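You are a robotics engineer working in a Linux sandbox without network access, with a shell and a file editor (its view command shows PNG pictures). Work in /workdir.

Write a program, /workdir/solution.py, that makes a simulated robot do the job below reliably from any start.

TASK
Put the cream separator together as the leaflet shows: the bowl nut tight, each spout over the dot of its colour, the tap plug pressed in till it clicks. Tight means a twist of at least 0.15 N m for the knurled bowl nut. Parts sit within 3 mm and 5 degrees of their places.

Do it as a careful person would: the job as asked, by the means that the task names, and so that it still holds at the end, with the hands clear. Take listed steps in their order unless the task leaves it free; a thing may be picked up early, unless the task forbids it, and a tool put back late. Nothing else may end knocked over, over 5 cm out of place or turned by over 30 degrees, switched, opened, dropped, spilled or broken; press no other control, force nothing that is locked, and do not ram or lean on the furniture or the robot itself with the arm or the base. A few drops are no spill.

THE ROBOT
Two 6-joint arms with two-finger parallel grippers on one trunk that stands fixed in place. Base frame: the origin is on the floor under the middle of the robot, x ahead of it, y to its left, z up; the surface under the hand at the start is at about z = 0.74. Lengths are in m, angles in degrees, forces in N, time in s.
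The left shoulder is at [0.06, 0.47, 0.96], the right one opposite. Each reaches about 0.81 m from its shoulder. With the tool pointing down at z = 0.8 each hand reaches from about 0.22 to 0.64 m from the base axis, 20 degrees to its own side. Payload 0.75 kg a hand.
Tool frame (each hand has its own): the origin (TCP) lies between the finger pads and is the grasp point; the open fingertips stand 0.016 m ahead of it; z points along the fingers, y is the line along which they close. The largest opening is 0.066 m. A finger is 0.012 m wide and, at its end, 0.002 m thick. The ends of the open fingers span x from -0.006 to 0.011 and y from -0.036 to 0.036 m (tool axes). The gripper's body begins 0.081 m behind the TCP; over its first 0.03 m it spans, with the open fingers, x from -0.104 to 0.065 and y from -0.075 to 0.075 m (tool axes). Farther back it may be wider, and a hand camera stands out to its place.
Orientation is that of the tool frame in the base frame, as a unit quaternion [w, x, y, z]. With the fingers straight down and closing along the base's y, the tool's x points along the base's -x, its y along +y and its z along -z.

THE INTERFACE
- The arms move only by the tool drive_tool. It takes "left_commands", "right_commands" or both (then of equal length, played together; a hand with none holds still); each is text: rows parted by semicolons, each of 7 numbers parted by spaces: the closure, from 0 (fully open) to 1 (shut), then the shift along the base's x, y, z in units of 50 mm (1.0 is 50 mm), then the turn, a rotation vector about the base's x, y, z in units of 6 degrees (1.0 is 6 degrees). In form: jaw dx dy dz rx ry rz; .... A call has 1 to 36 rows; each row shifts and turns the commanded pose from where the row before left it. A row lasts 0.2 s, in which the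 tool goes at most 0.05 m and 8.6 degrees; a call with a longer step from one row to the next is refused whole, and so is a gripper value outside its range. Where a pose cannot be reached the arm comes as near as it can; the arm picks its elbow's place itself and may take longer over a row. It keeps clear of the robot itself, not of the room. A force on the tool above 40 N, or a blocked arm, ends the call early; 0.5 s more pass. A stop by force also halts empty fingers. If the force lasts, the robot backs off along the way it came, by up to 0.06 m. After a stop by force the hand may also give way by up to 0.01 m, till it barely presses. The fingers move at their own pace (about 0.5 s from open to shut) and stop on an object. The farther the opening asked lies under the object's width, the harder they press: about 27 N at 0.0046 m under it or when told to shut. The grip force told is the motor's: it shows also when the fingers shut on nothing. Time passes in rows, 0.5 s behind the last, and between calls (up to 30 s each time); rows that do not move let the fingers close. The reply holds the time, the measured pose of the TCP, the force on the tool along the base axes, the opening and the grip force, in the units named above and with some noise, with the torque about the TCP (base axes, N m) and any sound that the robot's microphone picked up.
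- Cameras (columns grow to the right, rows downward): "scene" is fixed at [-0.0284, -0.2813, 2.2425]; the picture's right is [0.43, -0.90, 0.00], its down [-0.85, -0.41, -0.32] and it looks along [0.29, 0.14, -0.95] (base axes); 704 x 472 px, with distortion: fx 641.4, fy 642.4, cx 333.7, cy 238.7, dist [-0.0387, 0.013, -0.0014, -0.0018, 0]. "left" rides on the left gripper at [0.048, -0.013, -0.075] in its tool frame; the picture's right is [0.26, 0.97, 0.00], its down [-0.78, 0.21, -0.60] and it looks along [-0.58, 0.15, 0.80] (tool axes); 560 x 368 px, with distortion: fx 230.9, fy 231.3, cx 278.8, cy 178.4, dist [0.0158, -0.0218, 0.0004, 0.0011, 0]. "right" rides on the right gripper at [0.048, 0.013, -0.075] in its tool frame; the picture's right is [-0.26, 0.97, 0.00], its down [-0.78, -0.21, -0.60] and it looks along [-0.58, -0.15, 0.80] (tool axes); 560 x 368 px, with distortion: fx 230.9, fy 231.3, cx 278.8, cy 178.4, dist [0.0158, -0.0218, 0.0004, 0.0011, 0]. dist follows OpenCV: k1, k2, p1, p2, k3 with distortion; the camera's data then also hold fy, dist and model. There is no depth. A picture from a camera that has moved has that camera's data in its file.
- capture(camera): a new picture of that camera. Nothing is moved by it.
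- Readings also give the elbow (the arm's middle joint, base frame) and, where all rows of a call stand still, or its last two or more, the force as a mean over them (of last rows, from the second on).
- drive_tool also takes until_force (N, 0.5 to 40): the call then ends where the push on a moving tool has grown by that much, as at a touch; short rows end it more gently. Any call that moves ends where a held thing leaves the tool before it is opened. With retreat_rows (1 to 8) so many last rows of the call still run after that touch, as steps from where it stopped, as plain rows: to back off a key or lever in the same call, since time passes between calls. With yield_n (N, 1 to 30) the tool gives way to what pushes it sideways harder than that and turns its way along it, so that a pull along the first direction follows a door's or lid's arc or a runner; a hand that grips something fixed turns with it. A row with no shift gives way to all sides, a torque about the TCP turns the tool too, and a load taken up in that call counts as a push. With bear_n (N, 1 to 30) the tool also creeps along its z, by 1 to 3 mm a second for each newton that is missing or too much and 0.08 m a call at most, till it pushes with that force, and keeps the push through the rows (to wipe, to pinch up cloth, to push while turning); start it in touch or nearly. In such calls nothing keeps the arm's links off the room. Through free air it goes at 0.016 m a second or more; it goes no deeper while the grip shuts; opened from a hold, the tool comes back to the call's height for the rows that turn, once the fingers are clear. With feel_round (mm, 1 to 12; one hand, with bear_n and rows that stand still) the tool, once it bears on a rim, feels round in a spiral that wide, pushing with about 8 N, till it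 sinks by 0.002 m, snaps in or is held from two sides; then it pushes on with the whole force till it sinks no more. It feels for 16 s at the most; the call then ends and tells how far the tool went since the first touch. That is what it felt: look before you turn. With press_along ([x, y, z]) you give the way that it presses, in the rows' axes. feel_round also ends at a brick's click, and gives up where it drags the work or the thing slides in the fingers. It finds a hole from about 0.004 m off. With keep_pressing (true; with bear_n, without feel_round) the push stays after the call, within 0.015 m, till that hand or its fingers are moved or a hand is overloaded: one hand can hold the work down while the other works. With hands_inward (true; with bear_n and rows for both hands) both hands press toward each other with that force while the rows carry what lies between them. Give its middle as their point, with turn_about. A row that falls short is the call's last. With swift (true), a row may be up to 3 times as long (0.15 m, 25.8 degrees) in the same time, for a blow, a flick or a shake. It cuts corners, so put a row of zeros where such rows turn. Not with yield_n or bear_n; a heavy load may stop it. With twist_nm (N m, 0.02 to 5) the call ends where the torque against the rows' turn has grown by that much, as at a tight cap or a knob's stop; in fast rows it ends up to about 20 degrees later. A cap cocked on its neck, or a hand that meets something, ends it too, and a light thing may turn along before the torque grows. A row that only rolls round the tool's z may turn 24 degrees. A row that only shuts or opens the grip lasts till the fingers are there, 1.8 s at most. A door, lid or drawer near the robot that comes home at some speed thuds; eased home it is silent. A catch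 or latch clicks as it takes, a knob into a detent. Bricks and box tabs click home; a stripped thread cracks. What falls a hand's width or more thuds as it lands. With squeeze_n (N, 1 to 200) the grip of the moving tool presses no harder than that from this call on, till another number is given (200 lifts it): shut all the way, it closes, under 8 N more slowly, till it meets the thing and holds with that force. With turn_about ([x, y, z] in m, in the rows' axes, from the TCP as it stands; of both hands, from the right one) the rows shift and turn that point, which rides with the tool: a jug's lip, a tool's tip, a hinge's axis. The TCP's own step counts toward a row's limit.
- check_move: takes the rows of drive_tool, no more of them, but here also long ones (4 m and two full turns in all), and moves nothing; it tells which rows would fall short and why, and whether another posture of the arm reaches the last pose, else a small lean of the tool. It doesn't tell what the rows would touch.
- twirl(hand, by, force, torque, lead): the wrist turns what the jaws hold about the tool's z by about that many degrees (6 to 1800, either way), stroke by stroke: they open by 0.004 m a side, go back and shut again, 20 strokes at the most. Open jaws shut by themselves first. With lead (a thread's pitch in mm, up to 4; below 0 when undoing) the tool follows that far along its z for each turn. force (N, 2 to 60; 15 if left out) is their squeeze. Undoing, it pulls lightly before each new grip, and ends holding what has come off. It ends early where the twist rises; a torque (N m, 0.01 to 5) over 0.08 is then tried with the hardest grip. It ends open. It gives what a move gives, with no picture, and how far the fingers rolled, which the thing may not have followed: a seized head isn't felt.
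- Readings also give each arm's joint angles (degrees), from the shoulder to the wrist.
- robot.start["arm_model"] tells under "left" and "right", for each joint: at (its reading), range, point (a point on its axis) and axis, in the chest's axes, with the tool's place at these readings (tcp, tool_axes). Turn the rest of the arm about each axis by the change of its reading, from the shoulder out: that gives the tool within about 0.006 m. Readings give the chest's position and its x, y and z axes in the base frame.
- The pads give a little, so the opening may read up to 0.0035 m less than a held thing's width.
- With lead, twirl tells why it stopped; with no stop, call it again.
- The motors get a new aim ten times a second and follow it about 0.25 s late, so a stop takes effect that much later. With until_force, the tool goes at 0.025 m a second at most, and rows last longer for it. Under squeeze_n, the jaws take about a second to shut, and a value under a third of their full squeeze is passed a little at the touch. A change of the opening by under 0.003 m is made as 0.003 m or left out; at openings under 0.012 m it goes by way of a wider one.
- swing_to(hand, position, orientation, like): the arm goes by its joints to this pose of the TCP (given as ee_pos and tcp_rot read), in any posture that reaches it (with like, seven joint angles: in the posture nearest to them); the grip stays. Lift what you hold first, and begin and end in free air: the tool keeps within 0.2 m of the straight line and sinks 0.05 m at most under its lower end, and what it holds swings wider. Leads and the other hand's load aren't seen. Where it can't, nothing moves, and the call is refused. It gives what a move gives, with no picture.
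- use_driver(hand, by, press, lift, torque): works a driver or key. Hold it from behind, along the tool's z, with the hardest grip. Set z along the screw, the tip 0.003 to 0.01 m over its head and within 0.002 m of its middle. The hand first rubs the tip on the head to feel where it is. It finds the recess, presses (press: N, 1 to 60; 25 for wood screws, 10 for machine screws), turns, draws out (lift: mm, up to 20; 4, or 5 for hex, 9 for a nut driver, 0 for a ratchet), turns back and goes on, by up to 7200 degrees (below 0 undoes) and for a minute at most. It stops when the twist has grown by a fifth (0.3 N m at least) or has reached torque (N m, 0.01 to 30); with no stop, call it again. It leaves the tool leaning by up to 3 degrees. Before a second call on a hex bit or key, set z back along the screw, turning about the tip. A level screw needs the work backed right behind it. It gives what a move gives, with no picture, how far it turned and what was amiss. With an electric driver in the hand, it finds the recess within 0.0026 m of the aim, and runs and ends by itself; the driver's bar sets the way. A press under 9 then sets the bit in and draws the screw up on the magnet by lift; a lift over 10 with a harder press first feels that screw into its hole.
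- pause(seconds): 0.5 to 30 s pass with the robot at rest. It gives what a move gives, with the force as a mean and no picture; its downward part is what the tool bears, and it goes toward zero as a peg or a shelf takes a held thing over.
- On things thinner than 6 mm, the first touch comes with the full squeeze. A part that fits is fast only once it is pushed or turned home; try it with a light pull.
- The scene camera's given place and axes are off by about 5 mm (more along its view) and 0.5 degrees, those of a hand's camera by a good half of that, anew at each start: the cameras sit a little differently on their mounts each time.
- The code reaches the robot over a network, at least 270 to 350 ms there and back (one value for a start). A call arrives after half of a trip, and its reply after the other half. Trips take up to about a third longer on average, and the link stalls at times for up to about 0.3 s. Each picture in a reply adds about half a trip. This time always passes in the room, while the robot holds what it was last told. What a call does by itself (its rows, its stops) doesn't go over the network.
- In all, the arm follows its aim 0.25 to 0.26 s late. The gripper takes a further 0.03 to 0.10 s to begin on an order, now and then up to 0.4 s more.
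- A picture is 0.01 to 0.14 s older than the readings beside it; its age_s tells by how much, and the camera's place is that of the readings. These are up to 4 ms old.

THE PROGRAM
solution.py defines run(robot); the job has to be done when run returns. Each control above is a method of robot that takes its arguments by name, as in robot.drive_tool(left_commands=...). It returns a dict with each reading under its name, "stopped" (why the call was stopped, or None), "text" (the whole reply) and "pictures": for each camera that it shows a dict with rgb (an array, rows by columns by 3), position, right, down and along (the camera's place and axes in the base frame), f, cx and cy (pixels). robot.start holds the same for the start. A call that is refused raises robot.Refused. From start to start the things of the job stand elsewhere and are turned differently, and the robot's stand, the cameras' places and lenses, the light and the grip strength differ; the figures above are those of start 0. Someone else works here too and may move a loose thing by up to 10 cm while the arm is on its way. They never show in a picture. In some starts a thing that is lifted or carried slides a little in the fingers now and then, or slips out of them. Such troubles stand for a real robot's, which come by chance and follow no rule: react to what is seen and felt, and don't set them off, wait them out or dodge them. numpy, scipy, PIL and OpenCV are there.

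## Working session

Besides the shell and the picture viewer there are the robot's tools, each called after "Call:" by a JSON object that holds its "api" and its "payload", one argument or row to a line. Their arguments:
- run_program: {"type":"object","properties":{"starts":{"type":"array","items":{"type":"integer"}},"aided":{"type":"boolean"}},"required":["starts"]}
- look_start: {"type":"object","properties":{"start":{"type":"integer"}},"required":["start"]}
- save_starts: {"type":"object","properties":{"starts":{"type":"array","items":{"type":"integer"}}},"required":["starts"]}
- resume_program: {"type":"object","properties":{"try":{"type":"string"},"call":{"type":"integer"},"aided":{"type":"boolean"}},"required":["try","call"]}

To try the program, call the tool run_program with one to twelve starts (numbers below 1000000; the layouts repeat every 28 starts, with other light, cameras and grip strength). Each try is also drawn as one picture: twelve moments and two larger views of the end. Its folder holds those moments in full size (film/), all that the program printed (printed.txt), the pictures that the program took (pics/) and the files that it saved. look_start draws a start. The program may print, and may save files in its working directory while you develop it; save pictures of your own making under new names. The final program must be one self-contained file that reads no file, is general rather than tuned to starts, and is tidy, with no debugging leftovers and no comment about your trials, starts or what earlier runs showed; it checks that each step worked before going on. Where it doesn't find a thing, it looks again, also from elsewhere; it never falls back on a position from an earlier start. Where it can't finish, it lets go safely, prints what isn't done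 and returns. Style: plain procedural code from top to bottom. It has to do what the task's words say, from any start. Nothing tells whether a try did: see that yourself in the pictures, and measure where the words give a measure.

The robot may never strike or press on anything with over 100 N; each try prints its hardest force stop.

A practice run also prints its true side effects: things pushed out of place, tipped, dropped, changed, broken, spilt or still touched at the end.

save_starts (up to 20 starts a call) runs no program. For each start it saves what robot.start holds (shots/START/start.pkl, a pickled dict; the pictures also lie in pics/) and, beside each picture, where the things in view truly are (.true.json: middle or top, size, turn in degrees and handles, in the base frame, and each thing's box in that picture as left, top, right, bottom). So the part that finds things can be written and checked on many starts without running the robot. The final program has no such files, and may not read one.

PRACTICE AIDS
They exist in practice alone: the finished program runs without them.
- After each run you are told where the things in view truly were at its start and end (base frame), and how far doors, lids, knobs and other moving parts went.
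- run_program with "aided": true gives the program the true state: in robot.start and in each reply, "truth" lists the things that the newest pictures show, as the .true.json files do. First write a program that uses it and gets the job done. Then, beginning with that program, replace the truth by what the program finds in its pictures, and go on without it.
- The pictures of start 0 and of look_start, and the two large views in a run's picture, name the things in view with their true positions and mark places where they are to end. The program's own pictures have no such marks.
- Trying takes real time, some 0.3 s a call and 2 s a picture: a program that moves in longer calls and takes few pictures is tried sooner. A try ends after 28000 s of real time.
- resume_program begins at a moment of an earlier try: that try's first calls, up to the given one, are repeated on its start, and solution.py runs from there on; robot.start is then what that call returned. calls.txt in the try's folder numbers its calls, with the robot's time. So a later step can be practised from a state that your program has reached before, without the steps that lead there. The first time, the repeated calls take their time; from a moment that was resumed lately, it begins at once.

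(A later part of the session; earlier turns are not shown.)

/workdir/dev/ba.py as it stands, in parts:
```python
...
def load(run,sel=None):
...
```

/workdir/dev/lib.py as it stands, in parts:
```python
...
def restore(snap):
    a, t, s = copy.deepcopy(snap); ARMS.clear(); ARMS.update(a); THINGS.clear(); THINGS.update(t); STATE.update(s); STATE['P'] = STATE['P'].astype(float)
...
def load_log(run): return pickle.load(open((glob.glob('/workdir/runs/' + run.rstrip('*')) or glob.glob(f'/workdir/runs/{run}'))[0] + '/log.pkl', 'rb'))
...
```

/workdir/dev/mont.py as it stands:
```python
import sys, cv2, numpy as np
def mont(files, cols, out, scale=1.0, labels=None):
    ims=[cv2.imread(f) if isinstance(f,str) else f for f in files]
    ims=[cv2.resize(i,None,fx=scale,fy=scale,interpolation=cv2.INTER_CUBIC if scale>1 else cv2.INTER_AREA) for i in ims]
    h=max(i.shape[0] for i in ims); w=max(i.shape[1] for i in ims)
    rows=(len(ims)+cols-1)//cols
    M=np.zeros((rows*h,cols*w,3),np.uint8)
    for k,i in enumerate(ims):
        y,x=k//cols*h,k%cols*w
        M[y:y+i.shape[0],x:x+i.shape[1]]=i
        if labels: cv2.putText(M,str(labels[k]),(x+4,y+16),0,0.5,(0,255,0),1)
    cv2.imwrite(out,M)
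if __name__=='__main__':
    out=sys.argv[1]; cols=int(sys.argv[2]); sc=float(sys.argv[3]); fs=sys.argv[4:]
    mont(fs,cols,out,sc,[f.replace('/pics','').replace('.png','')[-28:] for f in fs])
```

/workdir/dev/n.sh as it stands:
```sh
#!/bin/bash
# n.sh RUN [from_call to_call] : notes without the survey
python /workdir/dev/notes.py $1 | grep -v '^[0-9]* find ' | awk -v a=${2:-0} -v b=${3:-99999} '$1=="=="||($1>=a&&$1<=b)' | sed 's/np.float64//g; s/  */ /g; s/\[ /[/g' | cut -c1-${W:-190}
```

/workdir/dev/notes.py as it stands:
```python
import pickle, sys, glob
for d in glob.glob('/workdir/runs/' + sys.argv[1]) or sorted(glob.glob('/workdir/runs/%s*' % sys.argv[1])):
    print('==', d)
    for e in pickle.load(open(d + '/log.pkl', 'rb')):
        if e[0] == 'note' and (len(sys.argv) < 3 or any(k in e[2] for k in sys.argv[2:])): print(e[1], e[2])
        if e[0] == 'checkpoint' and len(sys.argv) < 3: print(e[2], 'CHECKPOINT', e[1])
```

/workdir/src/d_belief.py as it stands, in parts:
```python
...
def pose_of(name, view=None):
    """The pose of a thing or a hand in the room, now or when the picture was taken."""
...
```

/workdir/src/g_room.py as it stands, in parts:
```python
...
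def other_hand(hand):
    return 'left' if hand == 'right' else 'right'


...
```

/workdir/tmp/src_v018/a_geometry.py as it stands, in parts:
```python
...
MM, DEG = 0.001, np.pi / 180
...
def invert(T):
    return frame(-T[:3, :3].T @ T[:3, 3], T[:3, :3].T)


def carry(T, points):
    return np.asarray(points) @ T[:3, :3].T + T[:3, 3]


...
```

```bash
cd /workdir; cat > tmp/a.py <<'E'
exec(open('/workdir/dev/lib.py').read())
for s,lo,hi in ((3,225,303),(5,195,262),(12,205,250),(20,215,290),(27,195,260)):
    L=load_log('025_start%d'%s); print('start',s,[e[2] for e in L if e[0]=='note' and e[2].startswith('strokes')][0])
    hand=[e[2] for e in L if e[0]=='note' and e[2].startswith('strokes')][0].split()[1]; helper=other_hand(hand)
    last=None; out=[]
    for i,e in enumerate(L):
        if e[0]=='note' and e[2].startswith('stroke ') and lo<e[1]<hi:
            r=[x for x in L[:i] if x[0]=='reply'][-1][1]; t=r['true']
            g=lambda n:[v for k,v in t.items() if n in k]
            nut,hood,base=g('nut'),g('hood'),g('bowl base')
            w=e[2].split()
            print(' ',e[1],'turn',w[1][:5],'tq',w[5],'| nut z %s yaw %s hood %s tilt %s base %s'%(nut and nut[0][2],nut and nut[0][3],hood and hood[0][3],hood and hood[0][4],base and base[0][3]),'| w',w[9][:4],'sq',w[10][:4],'F',r[helper+'_contact_force'],'Tz',r[helper+'_wrist_torque'][2],' '.join(w[11:19])[:40])
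E
python tmp/a.py
```

```text
start 3 strokes right (10, -85, 1.5) 150.00 1.78
  227 turn -149. tq 0.14 | nut z 0.906 yaw 128.0 hood -139.0 tilt 3 base -108.0 | w 55.2 sq 3.80 F [0.9, -2.3, 8.4] Tz 0.06 None
  233 turn -149. tq 0.08 | nut z 0.906 yaw -7.0 hood -138.0 tilt 0 base -108.0 | w 55.5 sq 4.20 F [2.6, -1.7, 7.8] Tz -0.13 None
  238 turn -149. tq 0.01 | nut z 0.905 yaw -142.0 hood -138.0 tilt 0 base -108.0 | w 55.5 sq 4.50 F [1.6, -0.6, 7.2] Tz 0.05 None
  245 turn -149. tq 0.11 | nut z 0.905 yaw 82.0 hood -138.0 tilt 0 base -108.0 | w 55.5 sq 4.70 F [2.3, -3.3, 6.5] Tz 0.06 None
  253 turn -149. tq 0.08 | nut z 0.904 yaw -52.0 hood -139.0 tilt 0 base -108.0 | w 57.7 sq 15.2 F [5.2, -8.0, 15.8] Tz 0.34 None
  260 turn -147. tq 0.43 | nut z 0.904 yaw -167.0 hood -145.0 tilt 1 base -114.0 | w 58.3 sq 17.4 F [6.5, -7.3, 22.7] Tz 0.05 None
  268 turn -105. tq -0.08 | nut z 0.903 yaw -179.0 hood -145.0 tilt 3 base -115.0 | w 56.1 sq 7.40 F [-7.2, 5.8, 5.0] Tz 0.18 stopped in row 18 (right hand): the forc
  293 turn -148. tq 0.33 | nut z 0.904 yaw 41.0 hood 76.0 tilt 0 base 106.0 | w 56.1 sq 6.40 F [6.5, -6.2, 6.4] Tz -0.19 None
  300 turn -60.8 tq 0.04 | nut z 0.904 yaw -5.0 hood 36.0 tilt 0 base 66.0 | w 57.7 sq 14.9 F [-4.2, 5.8, 2.6] Tz 0.13 stopped in row 11 (left hand): the held
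start 5 strokes right (10, -85, 1.9) 150.00 1.66
  198 turn -149. tq 0.12 | nut z 0.909 yaw -122.0 hood -107.0 tilt 0 base -41.0 | w 54.7 sq 0.00 F [-0.2, 0.5, -0.3] Tz -0.04 None
  204 turn -149. tq 0.09 | nut z 0.909 yaw 84.0 hood 109.0 tilt 0 base 174.0 | w 54.7 sq 0.10 F [-1.1, -0.1, 0.2] Tz -0.02 None
  212 turn -149. tq 0.09 | nut z 0.909 yaw -53.0 hood 45.0 tilt 1 base 110.0 | w 54.7 sq 0.10 F [-0.9, 0.1, 0.2] Tz -0.04 None
  218 turn -149. tq 0.05 | nut z 0.909 yaw 158.0 hood -23.0 tilt 0 base 40.0 | w 54.7 sq 0.00 F [-0.1, 0.3, -0.2] Tz -0.04 None
  224 turn -149. tq 0.08 | nut z 0.908 yaw 7.0 hood -114.0 tilt 0 base -52.0 | w 54.7 sq 0.10 F [-0.2, 0.2, -0.9] Tz -0.03 None
  229 turn -149. tq 0.10 | nut z 0.908 yaw -143.0 hood 145.0 tilt 0 base -154.0 | w 54.7 sq 0.00 F [0.2, 0.5, -0.9] Tz -0.06 None
  235 turn -149. tq 0.08 | nut z 0.908 yaw 69.0 hood 19.0 tilt 1 base 80.0 | w 54.7 sq 0.20 F [0.5, 0.1, 0.6] Tz -0.07 None
  241 turn -149. tq 0.07 | nut z 0.908 yaw -81.0 hood -82.0 tilt 0 base -21.0 | w 54.7 sq 0.10 F [0.0, 0.4, 0.3] Tz -0.03 None
  246 turn -149. tq 0.04 | nut z 0.907 yaw 129.0 hood -140.0 tilt 1 base -81.0 | w 54.7 sq 0.10 F [-0.7, -0.1, -0.9] Tz 0.0 None
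  251 turn -149. tq 0.09 | nut z 0.907 yaw -19.0 hood 171.0 tilt 0 base -130.0 | w 54.7 sq 0.10 F [-0.5, 0.0, 0.5] Tz -0.04 None
  257 turn -149. tq 0.05 | nut z 0.907 yaw -169.0 hood 85.0 tilt 0 base 142.0 | w 54.7 sq 0.20 F [-0.7, 0.8, 0.5] Tz -0.04 None
start 12 strokes right (10, -85, 1.5) 150.00 1.78
  210 turn -146. tq -0.05 | nut z 0.905 yaw 131.0 hood 65.0 tilt 1 base -151.0 | w 54.8 sq 1.20 F [-3.2, 2.2, -0.1] Tz -0.16 stopped in row 23 (left hand): the held
  217 turn -149. tq 0.07 | nut z 0.905 yaw -8.0 hood 19.0 tilt 1 base 162.0 | w 54.5 sq 0.10 F [0.0, -0.5, -0.1] Tz 0.01 None
  225 turn -149. tq 0.14 | nut z 0.904 yaw -156.0 hood 18.0 tilt 1 base 162.0 | w 56.2 sq 10.2 F [5.4, -7.0, 8.5] Tz -0.03 None
  232 turn -148. tq 0.33 | nut z 0.904 yaw 86.0 hood -9.0 tilt 1 base 135.0 | w 56.2 sq 7.90 F [12.7, -4.3, 15.8] Tz -0.29 None
  239 turn -25.9 tq 0.03 | nut z 0.904 yaw 73.0 hood -21.0 tilt 2 base 123.0 | w 54.4 sq 1.20 F [-3.2, 2.9, 0.5] Tz 0.05 stopped in row 6 (left hand): the held
  246 turn -149. tq 0.12 | nut z 0.904 yaw -77.0 hood -171.0 tilt 0 base -27.0 | w 54.1 sq 0.00 F [-0.5, 0.5, -0.4] Tz 0.09 None
start 20 strokes left (30, -75, 1.7) 105.00 1.11
  219 turn -104. tq 0.22 | nut z 0.907 yaw -128.0 hood 18.0 tilt 5 base -116.0 | w 55.7 sq 0.80 F [2.2, -0.1, 0.2] Tz 0.01 None
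  224 turn -104. tq 0.18 | nut z 0.906 yaw 142.0 hood 10.0 tilt 5 base -125.0 | w 55.7 sq 0.80 F [1.3, -1.3, 0.1] Tz -0.02 None
  230 turn -104. tq 0.22 | nut z 0.906 yaw 39.0 hood 2.0 tilt 4 base -132.0 | w 55.7 sq 1.10 F [2.0, -0.3, 0.0] Tz -0.02 None
  236 turn -104. tq 0.17 | nut z 0.906 yaw -65.0 hood -27.0 tilt 3 base -160.0 | w 55.7 sq 0.50 F [1.3, -1.1, 0.8] Tz -0.01 None
  243 turn -104. tq 0.29 | nut z 0.905 yaw -171.0 hood -80.0 tilt 3 base 147.0 | w 56.2 sq 2.60 F [10.3, -4.5, -0.5] Tz -0.25 None
  250 turn -104. tq 0.28 | nut z 0.905 yaw 99.0 hood -125.0 tilt 3 base 103.0 | w 56.2 sq 2.30 F [8.3, -7.0, 0.1] Tz -0.42 None
  257 turn -104. tq 0.21 | nut z 0.905 yaw 8.0 hood 145.0 tilt 4 base 12.0 | w 55.8 sq 1.20 F [8.8, -4.6, 2.5] Tz -0.36 None
  264 turn -103. tq 0.42 | nut z 0.905 yaw -78.0 hood 68.0 tilt 3 base -65.0 | w 55.0 sq 0.00 F [4.4, -6.3, 9.2] Tz -0.2 None
  275 turn -25.9 tq -0.09 | nut z 0.905 yaw -91.0 hood 58.0 tilt 4 base -75.0 | w 55.4 sq 0.90 F [-4.0, -2.9, 1.1] Tz -0.14 stopped in row 6 (left hand): the torque
  282 turn -104. tq 0.30 | nut z 0.905 yaw 172.0 hood -38.0 tilt 3 base -171.0 | w 54.7 sq 0.10 F [-0.9, -3.8, 1.8] Tz -0.08 None
  289 turn -104. tq 0.15 | nut z 0.905 yaw 144.0 hood -31.0 tilt 1 base -176.0 | w 55.4 sq 0.10 F [0.4, -0.6, 0.8] Tz 0.22 None
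start 27 strokes right (0, -85, 1.6) 150.00 1.76
  201 turn -150. tq 0.06 | nut z 0.91 yaw 39.0 hood -150.0 tilt 4 base 22.0 | w 55.5 sq 0.40 F [0.5, 0.5, 0.3] Tz -0.02 None
  208 turn -149. tq 0.02 | nut z 0.909 yaw -110.0 hood 117.0 tilt 5 base -73.0 | w 55.5 sq 0.10 F [-0.3, -0.6, 0.1] Tz -0.03 None
  213 turn -149. tq 0.02 | nut z 0.909 yaw 100.0 hood 81.0 tilt 4 base -109.0 | w 55.5 sq 0.40 F [-0.1, 0.5, 0.6] Tz -0.04 None
  218 turn -149. tq 0.03 | nut z 0.909 yaw -51.0 hood 12.0 tilt 4 base -179.0 | w 55.5 sq 0.10 F [0.9, -0.3, -0.3] Tz -0.03 None
  224 turn -149. tq 0.07 | nut z 0.908 yaw 160.0 hood -75.0 tilt 4 base 94.0 | w 55.5 sq 0.10 F [-0.6, 0.3, -0.8] Tz -0.02 None
  229 turn -149. tq 0.02 | nut z 0.908 yaw 11.0 hood 171.0 tilt 4 base -20.0 | w 55.5 sq 0.10 F [-0.8, -0.6, -0.3] Tz 0.0 None
  236 turn -149. tq 0.04 | nut z 0.908 yaw -141.0 hood 67.0 tilt 4 base -124.0 | w 55.5 sq 0.10 F [-0.3, -0.3, 0.0] Tz -0.05 None
  244 turn -149. tq 0.03 | nut z 0.908 yaw 84.0 hood 11.0 tilt 4 base 180.0 | w 55.5 sq 0.70 F [0.2, -0.9, -0.3] Tz -0.02 None
  249 turn -149. tq 0.01 | nut z 0.907 yaw -51.0 hood -67.0 tilt 4 base 101.0 | w 55.9 sq 0.10 F [3.8, -3.0, -1.4] Tz -0.08 None
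  255 turn -149. tq 0.06 | nut z 0.907 yaw 173.0 hood -124.0 tilt 4 base 43.0 | w 55.9 sq 0.10 F [-0.3, -1.0, -0.9] Tz 0.0 None
```

```bash
cd /workdir; W=170 dev/n.sh 025_start20 60 80; W=170 dev/n.sh 025_start27 48 83;  W=150 dev/n.sh 025_start12 66 82; W=150 dev/n.sh 025_start3 80 101;  W=150 dev/n.sh 025_start3 140 154
```

```text
== /workdir/runs/025_start20
62 sight ring 0.62 moved [0.3 0.1 0.1 0.1 0.8 -0.4] [0.68, 0.65] w 4.00
63 watch r ring 0.58 [0.69, 0.7] [3.2 8.3 0.8 0. ] [2.9 8.6 0.7 0. ]
64 down to 4.20 [-1. -0.2 4.4] [-1.4, 2.2, 4.1]
65 watch r ring 0.79 [0.68, 0.73] [1. 4.4 0.2 0. ] [0.9 3.9 0.3 0. ]
68 inspect r ring 0.73 [0.66, 0.63] [1.8 1. 0.2 0. ]
68 DONE fit the ring [('sealing ri', [0.455, 0.0], [0.833, 0.838], 175.0, 0)]
68 CHECKPOINT 1 fit the ring
68 plan hood left 30 0.86
69 TROUBLE fit_part ('hood',) stopped in row 6 (left hand): the force on the tool passed its limit at 40 N (the readings are from after the stop); the commanded pose is n
75 plan hood left 30 0.86
77 take look hood 0.82 [2. 1.4 0.1 -0. 0. 0. ]
79 take look hood 0.79 [0.3 0.2 0. -0. -0.1 -0. ]
== /workdir/runs/025_start27
48 inspect l base 0.68 [0.61] [0.6 0.4 1. 0. ]
48 DONE fit the base [('bowl base', [0.405, -0.15], [0.828, 0.915], -58.0, 0)]
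48 CHECKPOINT 0 fit the base
48 plan ring left 45 5.39
50 take look ring 0.67 [1.1 1.5 0.2 0. 0.2 -0. ]
52 take look ring 0.75 [-0.2 -0.2 -0.1 0.1 0.2 0. ]
54 closed [-0.1 0. -0.5] after [0.6 0.3 -0.3] width 3.00 30.40
56 sight ring 0.68 moved [1.2 -0.8 -0.9 -1.3 0.5 -1.3] [None, None] w 3.00
59 sight ring 0.69 moved [-0.3 0.7 0.7 0.4 -0.6 0.4] [0.82, 0.63] w 3.00
59 post right 12 2
61 watch r ring 0.73 [0.71, 0.68] [3.1 98.7 0.6 0. ] [2.6 98.9 0.6 0. ]
64 sight ring 0.70 moved [0.2 0.2 0.2 0. 0.5 -0.1] [0.7, 0.7] w 3.00
65 watch r ring 0.72 [0.72, 0.69] [0.2 7.6 1. 0. ] [0.4 7.9 0.9 0. ]
66 down to 4.20 [-1.1 0.9 0.9] [5.7, -9.7, 3.5]
67 watch r ring 0.77 [0.71, 0.7] [1.4 0.9 0.4 0. ] [1.6 2.3 1.7 0. ]
69 watch r ring 0.65 [0.72, 0.69] [1. 8.3 0.1 0. ] [1.3 8.7 0.4 0. ]
70 down to 4.20 [-0.4 0.2 2.5] [3.5, -5.4, 4.1]
71 watch r ring 0.79 [0.72, 0.73] [0.5 2.5 0.2 0. ] [0.8 2.1 0.8 0. ]
74 inspect r ring 0.58 [0.72, None] [2. 3.4 0.6 0. ]
74 post left 3 6
75 TROUBLE fit_part ('ring',) stopped in row 3 (left hand): the force on the tool passed its limit at 40 N (the readings are from after the stop); the commanded pose is n
82 inspect l ring 0.77 [0.69, 0.64] [2.1 0.9 0.1 0. ]
82 DONE fit the ring [('sealing ri', [0.404, -0.15], [0.833, 0.838], -7.0, 0)]
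82 CHECKPOINT 1 fit the ring
82 plan hood left 50 2.18
== /workdir/runs/025_start12
66 down to 4.20 [-3.7 -2.1 4.4] [-3.6, 7.5, 5.1]
67 watch r ring 0.63 [0.54, 0.5] [4.2 4.4 0.2 0. ] [4.2 3.7 0.9 0. ]
69 watch r ring 0.60 [0.56, 0.57] [2.6 7.9 0.2 0. ] [2.2 8.8 0.1 0. ]
70 down to 4.20 [0.1 -0.1 3.8] [3.2, -4.5, 5.5]
71 watch r ring 0.71 [0.52, 0.57] [0.1 3.8 0.3 0. ] [0.4 3.6 0.1 0. ]
74 inspect r ring 0.66 [0.54, 0.59] [0.7 2.2 0.5 0. ]
74 post left 1 8
76 inspect l ring 0.65 [0.61, 0.59] [1.7 1.7 0.4 0. ]
76 TROUBLE fit_part ('ring',) it does not sit right 
81 inspect l ring 0.66 [0.58, 0.61] [1.5 1.3 0.6 0. ]
81 DONE fit the ring [('sealing ri', [0.405, -0.099], [0.833, 0.838], 44.0, 0)]
81 CHECKPOINT 1 fit the ring
81 plan hood left 40 1.42
== /workdir/runs/025_start3
80 watch r ring 0.70 [0.66, 0.71] [1.2 9.3 1.2 0. ] [1.1 9.7 1.2 0. ]
81 down to 4.20 [1.9 1.1 5.7] [0.3, 2.1, 3.4]
82 watch r ring 0.59 [0.63, 0.75] [2.1 5.7 0.2 0. ] [2.5 5.5 0.5 0. ]
84 watch r ring 0.59 [0.63, 0.71] [0.4 8.2 0.3 0. ] [0.4 8.5 0.3 0. ]
85 down to 4.20 [-1.9 -1.7 4.7] [0.9, -2.4, 4.2]
86 watch r ring 0.80 [0.62, 0.73] [2.6 4.7 0.2 0. ] [2.7 4.1 0.7 0. ]
88 watch r ring 0.66 [0.67, 0.66] [3.4 10.2 0.1 0. ] [3.6 10.9 0.2 0. ]
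89 down to 4.20 [0.4 0.7 6.5] [0.4, -4.5, 4.1]
90 watch r ring 0.58 [0.65, 0.73] [0.7 6.5 0.3 0. ] [0.9 6.6 0.6 0. ]
93 inspect r ring 0.67 [0.65, 0.72] [1.3 2.5 1. 0. ]
93 post left 4 9
95 inspect l ring 0.70 [0.62, 0.68] [1.8 2.3 0.7 0. ]
95 TROUBLE fit_part ('ring',) it does not sit right 
100 inspect l ring 0.64 [0.6, 0.67] [0.4 1.1 0.8 0. ]
100 DONE fit the ring [('sealing ri', [0.406, -0.1], [0.833, 0.838], -42.0, 0)]
100 CHECKPOINT 1 fit the ring
100 plan hood left 40 1.26
== /workdir/runs/025_start3
141 watch r nut 0.55 [0.69, 0.71, None] [0.6 1.1 0.3 0. ] [0.1 1.6 0.3 0. ]
142 down to -0.50 [0.1 -0.8 1.4] [13.4, -20.2, -0.3]
143 watch r nut 0.59 [0.69, 0.67, None] [0.8 1.4 0. 0. ] [0.8 1.5 0.5 0. ]
146 inspect r nut 0.80 [0.68, 0.65, None] [1.6 5.1 4.4 0. ]
146 post left 1 8
148 inspect l nut 0.86 [0.57, None, 0.49] [4.3 -2.4 1. 0. ]
148 TROUBLE fit_part ('nut',) it does not sit right 
153 inspect l nut 0.79 [0.57, None, 0.5] [1.8 -0.3 0.3 0. ]
153 DONE fit the nut [('knurled bo', [0.405, -0.101], [0.913, 0.926], -36.0, 0)]
153 CHECKPOINT 3 fit the nut
153 strokes right (10, -85, 1.5) 150.00 1.78
```

```bash
cd /workdir; cat src/f_find.py
```

```text
# ---------------------------------------------------------------- finding things

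RACK_LEVEL = {'ring': 18 * MM, 'disc': 19 * MM, 'top disc': 19 * MM}
TINT = {'stand': 'red', 'ring': 'red', 'blue spout': 'blue', 'yellow spout': 'yellow', 'top disc': 'yellow', 'nut': 'yellow',
        'disc': 'metal', 'base': 'metal', 'hood': 'metal', 'chamber': 'metal', 'tank': 'metal', 'float': 'white',
        'plug': 'white', 'holder': 'wood'}
DISCS = ['disc %d' % number for number in range(1, 7)]


def table_grid(pitch, height=0.0):
    x, y = np.meshgrid(np.arange(0.17, 0.82, pitch), np.arange(-0.76, 0.76, pitch), indexing='ij')
    return np.stack([x, y, np.full_like(x, TABLE + height)], -1)


def to_pixels(view, points):
    return project(view, carry(invert(camera_pose(view)), points))


def hues(rgb):
    rgb = rgb.astype(np.float32) + 8
    return np.stack([np.log(rgb[..., 1] / rgb[..., 0]), np.log(rgb[..., 2] / rgb[..., 0]), np.log(rgb.max(-1))], -1)


def learn_table_colour(views):
    """Colours are judged against the table's, which undoes each camera's cast and the light's."""
    for hand, arm in ARMS.items():
        samples = []
        for view in views:
            if view['hand'] == hand:
                at = to_pixels(view, table_grid(0.01)[6:-14, 15:-15].reshape(-1, 3))
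                samples.append(pixel_values(view['rgb'], at[pixel_values(view['clear'], at) > 0]))
        arm['table colour'] = np.median(hues(np.concatenate(samples)), 0)


def tint_map(view, tint):
    if tint not in view:
        green, blue, bright = np.moveaxis(hues(cv2.GaussianBlur(view['rgb'], (0, 0), 0.7)) - ARMS[view['hand']]['table colour'], -1, 0)
        view[tint] = (view['clear'] * {
            'red': (green < -0.45) & (bright > -1.2),
            'blue': (green > 0.4) & (blue > 1.2),
            'yellow': (green > -0.3) & (blue < 2.3 * np.clip(green, 0, 0.3) - 0.25) & (bright > -0.5),
            'metal': (green > 0.05) & (blue > 0.2) & (blue < 1.0) & (bright > -0.9),
            'white': (green > 0.12) & (blue > 0.35) & (blue < 1.1) & (bright > -0.15),
            'wood': (np.abs(green) < 0.25) & (blue > -0.35) & (blue < 0.35),
            'pale': (green > 0.1) & (blue > 0.35) & (blue < 1.1) & (bright > -0.7),
            'black': (green > -0.25) * np.clip(-2 * bright - 0.8, 0, 1)}[tint]).astype(np.float32)
    return view[tint]


def tint_share(view, name, T):
    kind = THINGS[name]['kind']
    points = surface_points(kind, T)
    points = points[uncovered(view, name, points)]
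    return pixel_values(tint_map(view, TINT[kind]), project(view, points)).mean() if len(points) else 0.0


def accept(view, name, fit, least):
    """Takes a fit into the filter if it is a good one."""
    good = fit is not None and (fit['shown'] > 0.25 or fit['count'] > 60) and fit['quality'] > least and fit['surprise'] < 30
    record('fit', name, fit and {k: v for k, v in fit.items()}, good)  #dbg
    if good:
        absorb(view, name, fit)
    return fit if good else None


def track(view, name, least=0.45, limit=60):
    return accept(view, name, fit_pose(view, name, limit=limit), least)


def track_neighbours(view, skip=None):
    """Sharpens the arm's calibration on the things round about, and notes those that are plainly gone."""
    camera = camera_pose(view)[:3, 3]
    distances = {name: np.linalg.norm(pose_of(name, view)[:3, 3] - camera) for name, thing in THINGS.items()
                 if not thing['lost'] and thing['parent'] is None and name != skip}
    for name in sorted(distances, key=distances.get):
        fit = fit_pose(view, name) if distances[name] < 0.3 else None
        if fit and not accept(view, name, fit, 0.55) and name != 'stand':
            THINGS[name]['lost'] = fit['shown'] > 0.8 and fit['count'] > 40 and fit['quality'] < 0.26
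            if THINGS[name]['lost']: note('gone', name, fit['quality'])  #dbg


def upright_candidates(view, kind, level):
    """Places on the table where a thing of this kind may stand, with their scores, best first."""
    room, tint = invert(camera_pose(view)), tint_map(view, TINT[kind])
    outline = SHAPES[kind][0]['outline']
    middle = outline[:, 1].max() / 2
    tiles = table_grid(0.05, level).reshape(-1, 3)
    near = cv2.blur(tint, (41, 41))
    inside = carry(room, tiles + middle * UP)
    tiles = tiles[(pixel_values(near, project(view, inside)) > 0.01) & (np.linalg.norm(inside, axis=1) < 0.5) & (inside[:, 2] > 0.05)]
    offsets = np.stack(np.meshgrid(*[np.arange(-25, 26, 1.0) * MM] * 2, [0]), -1).reshape(-1, 3)
    found = []
    for tile in tiles:
        T = room @ frame(tile)
        points, tangents = visible_edges(view, kind, T, max(3.0, outline[:, 0].max() / (7 * MM)), 1)
        at, normals = edge_pixels(view, T, points, tangents)
        skin = project(view, surface_points(kind, T))
        centres = project(view, carry(T, offsets + middle * UP))
        shifts = np.rint(centres - centres[len(centres) // 2]).astype(int)
        reach = min(np.abs(shifts).max(), 50)
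        share = sum_over_shifts([tint] * len(skin), skin, reach) / len(skin)
        if share.max() > 0.25:
            scores = cv2.dilate(match_scores(view, at, normals, reach), np.ones((2, 2))) * np.minimum(share / 0.4, 1)
            scores = pixel_values(scores, shifts + reach)
            found.append((scores.max(), frame(tile + offsets[scores.argmax()])))
    return sorted(found, key=lambda candidate: -candidate[0])


def ground(points):
    """The height of what a thing would lie on at these places: the table or the stand's plate."""
    x, y, _ = np.moveaxis(carry(invert(pose_of('stand')), points), -1, 0) / MM
    return TABLE + PLATE[2][1] * MM * ((x > PLATE[0][0]) & (x < PLATE[0][1]) & (np.abs(y) < PLATE[1][1]))


def lying_plug(centre, yaw):
    """The plug's pose as it rests there with its head toward the yaw: its weight as low as the ground lets it be."""
    along, radius = np.array([[0, 8, 16, 26, 36, 46, 56, 64, 70, 76, 81], [4.4, 4.4, 7.6, 5, 5, 5, 5, 11.7, 11.7, 11.7, 11.7]]) * MM
    lowest = ground(centre + np.outer(along - 41 * MM, about_z(yaw)[:, 0])) + radius
    slopes = np.arange(-0.1, 0.3, 0.005)
    heights = (lowest - np.outer(slopes, along - 55 * MM)).max(1)
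    slope = slopes[heights.argmin()]
    R = about_z(yaw) @ about_y(np.pi / 2 - slope)
    return frame(np.r_[centre[:2], heights.min() - 14 * MM * slope] - 41 * MM * R[:, 2], R)


def table_maps(views, grid, wanted):
    """The pictures merged on a grid over the table: how pale and how black each place is, and how well it shows."""
    sums = np.zeros((3,) + wanted.shape, np.float32)
    for view in views:
        points = carry(invert(camera_pose(view)), grid)
        distances = np.linalg.norm(points, axis=-1)
        shown = wanted & (distances < 0.48)
        shown[shown] = uncovered(view, None, points[shown])
        at = project(view, points).astype(np.float32)
        tints = [cv2.remap(tint_map(view, tint), at[..., 0], at[..., 1], cv2.INTER_LINEAR) for tint in ('pale', 'black')]
        sums += np.array(tints + [np.ones(shown.shape)]) * shown * (0.25 / distances) ** 2
    return sums / (sums[2] + 0.1)


def stencil(reach, pitch, yaw):
    """Distances along and across a direction from the middle of a square of grid places, in mm."""
    x, y = np.mgrid[-reach:reach + 1, -reach:reach + 1] * pitch
    return x * np.cos(yaw) + y * np.sin(yaw), np.abs(y * np.cos(yaw) - x * np.sin(yaw))


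def share(image, part):
    return cv2.filter2D(image, -1, part / part.sum())


def find_leaflet(views):
    """The leaflet is an obstacle. Its foot shows as a pale strip with bare table before it and at both ends."""
    STATE['leaflet'], grid, best = [], table_grid(5 * MM), 0.25
    pale, _, seen = table_maps(views, grid, grid[..., 0] > pose_of('stand')[0, 3])
    for yaw in np.arange(-20, 21, 2) * DEG:
        along, across = stencil(50, 5, yaw)
        strip, before = (along > 0) & (along < 25), (along > -25) & (along < 0) & (across < 210)
        scores = share(pale, strip & (across < 210)) * share(seen - pale, before) - 0.2 * share(pale, strip & (np.abs(across - 228) < 12))
        if scores.max() > best:
            best, foot = scores.max(), frame(grid.reshape(-1, 3)[scores.argmax()], about_z(yaw) @ about_y(12 * DEG))
            STATE['leaflet'] = [box(foot, (-3, 60), (-215, 215), (0, 330))]
    note('leaflet', float(best), STATE['leaflet'] and (foot[:3, 3] - pose_of('stand')[:3, 3]) / MM)  #dbg


def find_plug(views):
    """Searches the table and the stand's plate for a pale stick with a black end."""
    grid, best = table_grid(2.5 * MM), 0.6
    grid[..., 2] = cv2.blur(ground(grid), (17, 17)) + 9 * MM
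    bare = (np.abs(grid - pose_of('stand')[:3, 3] - [0.1, 0, 0]) < [0.29, 0.55, 1]).all(-1)
    for back, half in STATE['rack']:
        bare &= (np.abs(carry(back, grid)) > half + 4 * MM)[..., :2].any(-1)
    for back, half in STATE['leaflet']:
        bare &= (np.abs(carry(back, grid) - [0.16, 0, 0]) > [0.15, half[1] + 0.07, 1]).any(-1)
    pale, black, seen = table_maps(views, grid, bare)
    for yaw in np.arange(0, 360, 7.5) * DEG:
        along, across = stencil(22, 2.5, yaw)
        shaft, head = (along > -40) & (along < 21) & (across < 3.5), (np.abs(along - 32) < 8) & (across < 9)
        beside = (along > -52) & (along < 21) & (across < 14) & ((across > 9) | (along < -44))
        stick = np.maximum(share(pale, shaft) - 1.5 * share(pale, beside), 0) / (0.25 + 0.75 * share(seen, shaft))
        scores = np.sqrt(stick * np.maximum(share(black - pale, head) + 0.15, 0) / (0.4 + 0.75 * share(seen, head)))
        if scores.max() > best:
            best = scores.max()
            believe('plug', lying_plug(grid.reshape(-1, 3)[scores.argmax()], yaw), loose_spread('plug', 3))
    note('plug score', float(best), footprint('plug')[0] / MM, pose_of('plug')[:3, 2])  #dbg
    return known('plug')


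def pipe_yaw(view, name, T, limit):
    """How far a spout's pipe has swung from the pose T, by where its colour shows round the cup, and how surely."""
    yaws, seen = np.arange(-limit, limit, 2) * DEG, invert(camera_pose(view)) @ T
    axis = carry(SHAPES[name][1]['place'], np.outer(np.arange(62, 114, 4) * MM, UP))
    points = np.concatenate([axis @ about_z(yaw).T for yaw in yaws])
    free = uncovered(view, name, carry(seen, points)) & ~hidden(points, invert(seen)[:3, 3], SHAPES[name][0]['outline'] * 1.06)
    coloured = pixel_values(tint_map(view, TINT[name]), project(view, carry(seen, points))) * free
    shares = coloured.reshape(len(yaws), -1).sum(1) / (free.reshape(len(yaws), -1).sum(1) + 3)
    shares = np.convolve(shares, [0.1, 0.25, 0.3, 0.25, 0.1], 'same')
    return yaws[shares.argmax()], shares.max()


def footprint(name):
    """Where a thing's middle is, and how far round that nothing else can stand."""
    kind = THINGS[name]['kind']
    if kind == 'plug':
        return carry(pose_of(name), 41 * MM * UP), 8 * MM
    return pose_of(name)[:3, 3], SHAPES[kind][0]['outline'][:, 0].max()


def crowded(name):
    centre, radius = footprint(name)
    others = [footprint(other) for other, thing in THINGS.items() if other != name and not thing['lost'] and thing['parent'] is None]
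    return any(np.linalg.norm((centre - middle)[:2]) < 0.8 * (radius + size) for middle, size in others)


def loose_spread(kind, sideways, disturbed=False):
    """How far a thing may be from where it is supposed to stand."""
    if kind == 'plug':
        return spread_of(sideways, 0.7, 1.2, 8)
    yaw = 3 if kind in DOTS else 0
    return spread_of(sideways, 4, 4, yaw) if disturbed else spread_of(sideways, 0.5 if kind in RACK_LEVEL else 0.2, 0.3, yaw)


def likeness(view, name, limit):
    """How well a picture shows a thing near where it is believed to be, with the fit; None if it would not show."""
    let_wander(view['hand'], view['q'])
    fit = fit_pose(view, name, limit=limit)
    if fit is None or fit['shown'] < 0.27:
        return None
    return fit['quality'] * min(fit['shown'] + 0.55, 1) * min(tint_share(view, name, fit['T']) / 0.35, 1) * (fit['surprise'] < 30), fit


def witnesses(views, name):
    """The pictures that were taken near a thing, the nearest first."""
    distances = [np.linalg.norm(camera_pose(view)[:3, 3] - pose_of(name)[:3, 3]) for view in views]
    return [views[index] for index in np.argsort(distances) if distances[index] < 0.48]


def try_candidate(views, name, T, view, disturbed):
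    """How well the pictures agree that a thing stands at this pose, and the pose made better."""
    kind = THINGS[name]['kind']
    believe(name, T, loose_spread(kind, 30, disturbed))
    if crowded(name):
        return None
    if name in DOTS:
        yaw, sureness = pipe_yaw(view, name, T, 184)
        believe(name, T @ frame(R=about_z(yaw)), loose_spread(kind, 30, disturbed))
        if sureness < 0.35:
            return None
    merit, fit = likeness(view, name, 5) or (0, None)
    if merit < 0.4:
        return 0, T
    step = STATE['P'] @ predict(view, name)[1].T @ fit['pull']
    T, merits = nudged(THINGS[name]['T'], step[THINGS[name]['slot']]), [merit]
    believe(name, T, loose_spread(kind, 2, disturbed))
    for other in witnesses([other for other in views if other is not view], name):
        if len(merits) < 4:
            merits += (likeness(other, name, 60) or ())[:1]
    merits = sorted(merits)[-3:]
    return (sum(merits) + 0.2) / (len(merits) + 0.5), T


def find(views, name, least, disturbed=False):
    """Searches the pictures for a thing that is not known yet or no longer where it was."""
    if name == 'plug':
        return find_plug(views)
    thing, candidates = THINGS[name], []
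    kind, last = thing['kind'], pose_of(name)
    for view, level in itertools.product(views, {RACK_LEVEL.get(kind, 0.0)} | ({0.0} if disturbed else set())):
        candidates += [(score, T, view) for score, T in upright_candidates(view, kind, level) if score > 0.07]
    tried = []
    for _, T, view in sorted(candidates, key=lambda candidate: -candidate[0]):
        repeats = [merit for merit, other, _ in tried if np.linalg.norm(other[:3, 3] - T[:3, 3]) < 0.015]
        result = None if len(repeats) > 1 or any(repeats) else try_candidate(views, name, T, view, disturbed)
        if result:
            tried.append((*result, view))
            if result[0] > 0.7 or len(tried) == 14:
                break
    merit, T, view = max(tried, key=lambda trial: trial[0], default=(0, None, None))
    record('find', name, [(round(t[0], 2), t[1][:2, 3].round(3)) for t in tried])  #dbg
    believe(name, T if merit > least else last, loose_spread(kind, 30, disturbed))
    thing['lost'] = merit <= least
    if merit > least:
        for other in [view] + witnesses([other for other in views if other is not view], name):
            let_wander(other['hand'], other['q'])
            track(other, name, 0.5, 5 if other is view else 60)
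    return merit > least
```

```bash
cd /workdir; python dev/notes.py 025_start8 | sed 's/np.float64//g; s/  */ /g' | cut -c1-140 | grep -v -E "disc|spout" | head -40
```

```text
== /workdir/runs/025_start8
26 leaflet 0.30 [121.9 292. 0. ]
26 find ring 0.60 True [316.6 287.8 758.3]
26 find tank 0.60 True [ 561.5 -620.2 740. ]
26 find chamber 0.60 True [ 616.1 -354.6 740. ]
26 find hood 0.60 True [594.9 134.9 740.1]
26 find base 0.60 False [430. 0. 740.]
26 find float 0.60 False [430. 0. 740.]
26 find nut 0.60 True [630.6 368.4 740. ]
26 find holder 0.60 True [ 316.7 -155.9 740. ]
26 find base 0.50 False [430. 0. 740.]
26 find float 0.50 False [430. 0. 740.]
28 search base right [ 380. -100. 1000.]
31 search base left [ 380. 100. 1000.]
34 search base right [ 270. 50. 1000.]
36 search base right [ 380. -100. 1000.]
39 search base left [ 270. -50. 1000.]
41 search base left [ 380. 100. 1000.]
43 search base left [ 270. 100. 1000.]
45 search base left [ 380. 100. 1000.]
47 search base right [ 580. -250. 1000.]
49 search base left [ 580. 420. 1000.]
49 CRASH Traceback (most recent call last):
 File "solution.py", line 2369, in run
 survey()
 ~~~~~~^^
 File "solution.py", line 1535, in survey
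 demand(search(name, views), 'the %s is nowhere to be seen' % name)
 ~~~~~~^^^^^^^^^^^^^^^^^^^^^^^^^^^^^^^^^^^^^^^^^^^^^^^^^^^^^^^^^^^^
 File "solution.py", line 182, in demand
 raise RuntimeError(trouble)
RuntimeError: the base is nowhere to be seen
```

```bash
cd /workdir; cat > tmp/a.py <<'E'
exec(open('/workdir/dev/lib.py').read())
L=load_log('025_start8')
for e in L:
    if e[0]=='find' and e[1] in('base','float','stand'): print(e[1],[(m,tuple(p)) for m,p in e[2]][:5])
print([e[1] for e in L if e[0]=='picture'], [e[5] for e in L if e[0]=='picture'])
E
python tmp/a.py | sed 's/np.float64//g; s/np.float32//g' | cut -c1-300; cat dev/lib.py dev/showc.py | head -70
```

```text
stand [((0.69), ((0.454), (-0.141))), ((0.68), ((0.446), (-0.145))), ((0.69), ((0.446), (-0.157))), (0, ((0.424), (-0.085))), (0, ((0.534), (-0.169)))]
base [(0, ((0.589), (-0.014))), (0, ((0.584), (-0.016))), (0, ((0.623), (0.298))), (0, ((0.618), (0.301))), (0, ((0.757), (0.313)))]
float [(0, ((0.624), (0.3))), (0, ((0.622), (0.296))), (0, ((0.59), (-0.007))), (0, ((0.593), (-0.015))), (0, ((0.648), (0.144)))]
base [(0, ((0.588), (-0.015))), (0, ((0.584), (-0.016))), (0, ((0.622), (0.297))), (0, ((0.621), (0.308))), (0, ((0.757), (0.313)))]
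float [(0, ((0.624), (0.3))), (0, ((0.623), (0.296))), (0, ((0.59), (-0.007))), (0, ((0.593), (-0.015))), (0, ((0.583), (-0.023)))]
base [(0, ((0.589), (-0.015))), (0, ((0.584), (-0.016))), (0, ((0.622), (0.297))), (0, ((0.621), (0.306))), (0, ((0.757), (0.313)))]
base [(0, ((0.589), (-0.015))), (0, ((0.584), (-0.016))), (0, ((0.622), (0.297))), (0, ((0.621), (0.306))), (0, ((0.757), (0.313)))]
base [(0, ((0.587), (-0.017))), (0, ((0.589), (-0.015))), (0, ((0.622), (0.297))), (0, ((0.621), (0.306))), (0, ((0.757), (0.313)))]
base [(0, ((0.587), (-0.017))), (0, ((0.589), (-0.015))), (0, ((0.622), (0.297))), (0, ((0.621), (0.306))), (0, ((0.757), (0.313)))]
base [(0, ((0.587), (-0.017))), (0, ((0.589), (-0.015))), (0, ((0.622), (0.297))), (0, ((0.621), (0.306))), (0, ((0.757), (0.313)))]
base [(0, ((0.587), (-0.017))), (0, ((0.589), (-0.015))), (0, ((0.622), (0.297))), (0, ((0.621), (0.306))), (0, ((0.757), (0.313)))]
base [(0, ((0.587), (-0.017))), (0, ((0.589), (-0.015))), (0, ((0.622), (0.297))), (0, ((0.621), (0.306))), (0, ((0.757), (0.313)))]
base [(0, ((0.586), (-0.013))), (0, ((0.587), (-0.017))), (0, ((0.622), (0.297))), (0, ((0.62), (0.295))), (0, ((0.757), (0.313)))]
base [(0, ((0.586), (-0.013))), (0, ((0.587), (-0.017))), (0, ((0.622), (0.297))), (0, ((0.62), (0.295))), (0, ((0.757), (0.313)))]
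base [(0, ((0.586), (-0.013))), (0, ((0.587), (-0.017))), (0, ((0.622), (0.297))), (0, ((0.625), (0.297))), (0, ((0.757), (0.313)))]
['right', 'right', 'right', 'right', 'right', 'right', 'left', 'left', 'left', 'left', 'left', 'left', 'right', 'left', 'right', 'right', 'left', 'left', 'left', 'left', 'right', 'left'] [3, 5, 7, 9, 11, 13, 16, 18, 20, 22, 24, 26, 28, 31, 34, 36, 39, 41, 43, 45, 47, 49]
import sys, glob, json, types
sys.path.insert(0, '/workdir/dev')
from mont import mont
for _f in sorted(glob.glob('/workdir/src/*.py')):
    exec(compile(open(_f).read(), _f, 'exec'))
    if 'a_geo' in _f: exec(open('/workdir/dev/dbg.py').read())
def restore(snap):
    a, t, s = copy.deepcopy(snap); ARMS.clear(); ARMS.update(a); THINGS.clear(); THINGS.update(t); STATE.update(s); STATE['P'] = STATE['P'].astype(float)
def draw(view, fits, scale=2, gamma=0.7, text=None):
    im = cv2.resize((255 * (view['rgb'][..., ::-1] / 255.) ** gamma).astype(np.uint8), None, fx=scale, fy=scale, interpolation=cv2.INTER_CUBIC)
    for f in fits:
        if f:
            for u, g in zip(*f['drawn']): cv2.circle(im, tuple(int(x) for x in np.rint((u + .5) * scale - .5)), 1, (0, 255, 0) if g > 0.4 else (255, 0, 255), -1)
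    im = cv2.rotate(im, cv2.ROTATE_180)
    if text: cv2.putText(im, text, (6, 24), 0, 0.7, (0, 255, 255), 2)
    return im
KIND = {'bowl base': 'base', 'sealing ring': 'ring', 'cone disc': 'disc', 'brass top disc': 'top disc', 'bowl hood': 'hood', 'skim milk spout': 'blue spout', 'cream spout': 'yellow spout', 'float chamber': 'chamber', 'milk float': 'float', 'milk tank': 'tank', 'knurled bowl nut': 'nut', 'tap plug': 'plug', 'tap stand': 'holder'}
def load_log(run): return pickle.load(open((glob.glob('/workdir/runs/' + run.rstrip('*')) or glob.glob(f'/workdir/runs/{run}'))[0] + '/log.pkl', 'rb'))
def survey_views(L, n=12):
    P = [e for e in L if e[0] == 'picture'][:n]; restore(P[0][3]); V = []
    for e in P:
        for h in SIDE: ARMS[h]['q'] = e[3][0][h]['q']; ARMS[h]['width'] = e[3][0][h]['width']
        V.append(make_view(e[1], e[2]))
    return V
def overlay(view, names=None, scale=2, text=None, gamma=0.7):
    fits = []
    for name in names or THINGS:
        if THINGS[name]['lost']: continue
        T = predict(view, name)[0]
        if T[2, 3] < -0.1 or np.linalg.norm(T[:3, 3]) > 0.6: continue
        p, t = visible_edges(view, THINGS[name]['kind'], T); p = p[uncovered(view, name, carry(T, p))]
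        fits.append({'drawn': (project(view, carry(T, p)), np.ones(len(p)))})
    return draw(view, fits, scale, gamma, text)
def plot(xs, ys, cs=None, title='', size=(330, 220), ylim=None, ystep=0.5):
    im = np.full((size[1], size[0], 3), 255, np.uint8); xs = np.asarray(xs, float); ys = np.asarray(ys, float)
    lo, hi = ylim or (ys.min() - 1e-3, ys.max() + 1e-3)
    X = lambda x: int(30 + (x - xs.min()) / (np.ptp(xs) + 1e-9) * (size[0] - 36)); Y = lambda y: int(size[1] - 6 - (y - lo) / (hi - lo) * (size[1] - 26))
    for g in np.arange(np.ceil(lo / ystep) * ystep, hi, ystep):
        cv2.line(im, (30, Y(g)), (size[0], Y(g)), (220, 220, 220)); cv2.putText(im, '%g' % round(g, 3), (0, Y(g) + 3), 0, 0.35, (0, 0, 0))
    for i, (x, y) in enumerate(zip(xs, ys)): cv2.circle(im, (X(x), Y(y)), 2, (0, 0, 0) if cs is None else cs[i], -1)
    cv2.putText(im, title, (32, 13), 0, 0.45, (0, 0, 0)); return im
def at_call(L, call):
    """Restores the state at a picture and gives its view and truth."""
    e = [e for e in L if e[0] == 'picture' and e[5] == call][0]
    restore(e[3]); STATE.setdefault('heard', '')
    for a in ARMS.values(): a.setdefault('borne', 0)
    t = e[4]
    return make_view(e[1], e[2]), e[1], (t['things'] if isinstance(t, dict) else t)
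# showc.py RUN call,call,... [cols scale raw]  pictures by call number
exec(open('/workdir/dev/lib.py').read())
L=load_log(sys.argv[1]+'*'); idx=[i for i,e in enumerate(L) if e[0]=='picture']
if ':' in sys.argv[2]: a,b=map(int,sys.argv[2].split(':')); calls=range(a,b+1)
else: calls=[int(a) for a in sys.argv[2].split(',')]
cols=int(sys.argv[3]) if len(sys.argv)>3 else 3; scale=float(sys.argv[4]) if len(sys.argv)>4 else 1
ims=[]
for k,i in enumerate(idx):
    e=L[i]
    if e[5] in calls:
        fits=[f[2] for f in L[i+1:(idx+[len(L)])[k+1]] if f[0]=='fit' and f[2]][:14]
        ims.append(draw({'rgb':e[2]['rgb']},[] if 'raw' in sys.argv else fits,scale,0.6,f'c{e[5]} {e[1][0]}'))
mont(ims,cols,'/workdir/tmp/m.png')
```

```bash
cd /workdir; python dev/showc.py 025_start8 7,20,28,31 2 1 raw
```

```text
(no output)
```

View /workdir/tmp/m.png

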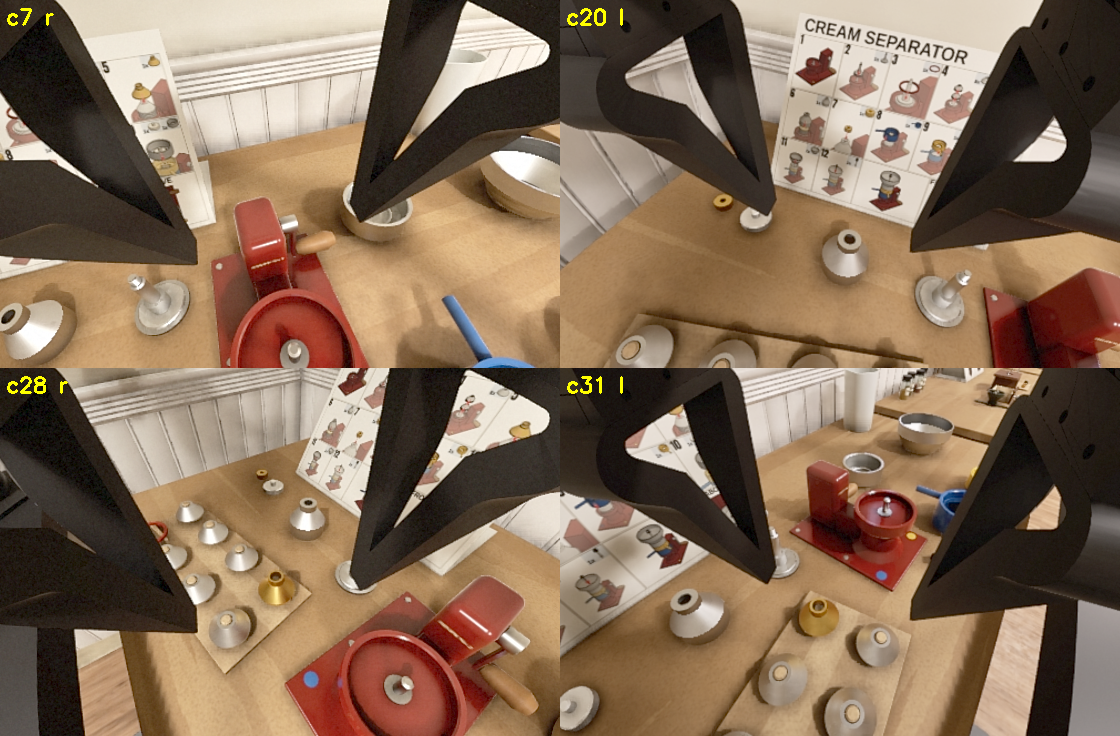

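```bash
cd /workdir; cat > tmp/a.py <<'E'
exec(open('/workdir/dev/lib.py').read())
import os
seen=set()
for d in sorted(glob.glob('/workdir/runs/0[12]*'))[::-1]:
    run=os.path.basename(d); s=int(run.split('start')[1])%28
    if s in seen or not os.path.exists(d+'/log.pkl') or run[:3] in('022',) or run[:3]<'016': continue
    seen.add(s)
    try: A,T,S=pickle.load(open('/workdir/tmp/snap_%d.pkl'%s,'rb'))
    except: print(s,run,'no snap'); continue
    restore((A,T,S)); st=pose_of('stand')
    if not S['leaflet']: print(s,run,'none'); continue
    B=invert(S['leaflet'][0][0]); foot=carry(B,[-0.0285,0,-0.165]); f=carry(invert(st),foot)/MM
    print(s,run[:3],'foot',f[:2].round(),'yaw',round(np.arctan2(-B[0,1],B[1,1])/DEG),'stand',(st[:2,3]/MM).round(), 'abs', (foot[:2]/MM).round())
E
python tmp/a.py
```

```text
8 025 foot [243. 404.] yaw 0 stand [ 460. -159.] abs [710. 240.]
5 025 foot [249. 411.] yaw -4 stand [ 451. -156.] abs [700. 255.]
3 025 foot [219. 372.] yaw 0 stand [404. -98.] abs [620. 275.]
27 025 foot [190. 399.] yaw 0 stand [ 404. -153.] abs [595. 245.]
20 025_start20 no snap
12 025 foot [226. 274.] yaw -2 stand [ 404. -105.] abs [635. 165.]
6 024 foot [229. 303.] yaw 2 stand [406. -48.] abs [635. 255.]
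22 024_start22 no snap
21 024_start21 no snap
2 024 foot [228. 338.] yaw 4 stand [457. -46.] abs [680. 295.]
1 024_start1 no snap
24 023 foot [236. 316.] yaw 4 stand [ 359. -151.] abs [595. 165.]
10 023 foot [237. 258.] yaw 0 stand [ 408. -107.] abs [650. 145.]
9 020 foot [240. 315.] yaw 2 stand [408. -53.] abs [650. 260.]
16 020 foot [220. 314.] yaw 0 stand [460. -52.] abs [675. 265.]
4 019 foot [237. 339.] yaw 0 stand [ 406. -103.] abs [645. 235.]
26 019 foot [221. 326.] yaw 0 stand [454. -51.] abs [675. 275.]
25 019 foot [223. 332.] yaw 2 stand [ 356. -108.] abs [585. 220.]
19 019 foot [220. 384.] yaw -6 stand [410. -49.] abs [630. 335.]
14 019 foot [239. 309.] yaw 2 stand [413.  -2.] abs [655. 305.]
11 019 foot [235. 208.] yaw 4 stand [401. -94.] abs [635. 115.]
7 018 foot [211. 348.] yaw 0 stand [361. -51.] abs [575. 295.]
23 018 foot [184. 374.] yaw 2 stand [ 506. -104.] abs [690. 270.]
18 018 foot [245. 274.] yaw 0 stand [405. 101.] abs [650. 375.]
17 018 foot [220. 307.] yaw -8 stand [ 451. -154.] abs [675. 150.]
15 018 foot [234. 331.] yaw 2 stand [ 351. -103.] abs [590. 225.]
13 018 foot [232. 309.] yaw -4 stand [409. -56.] abs [645. 250.]
0 018 foot [231. 330.] yaw 0 stand [ 399. -105.] abs [630. 225.]
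```

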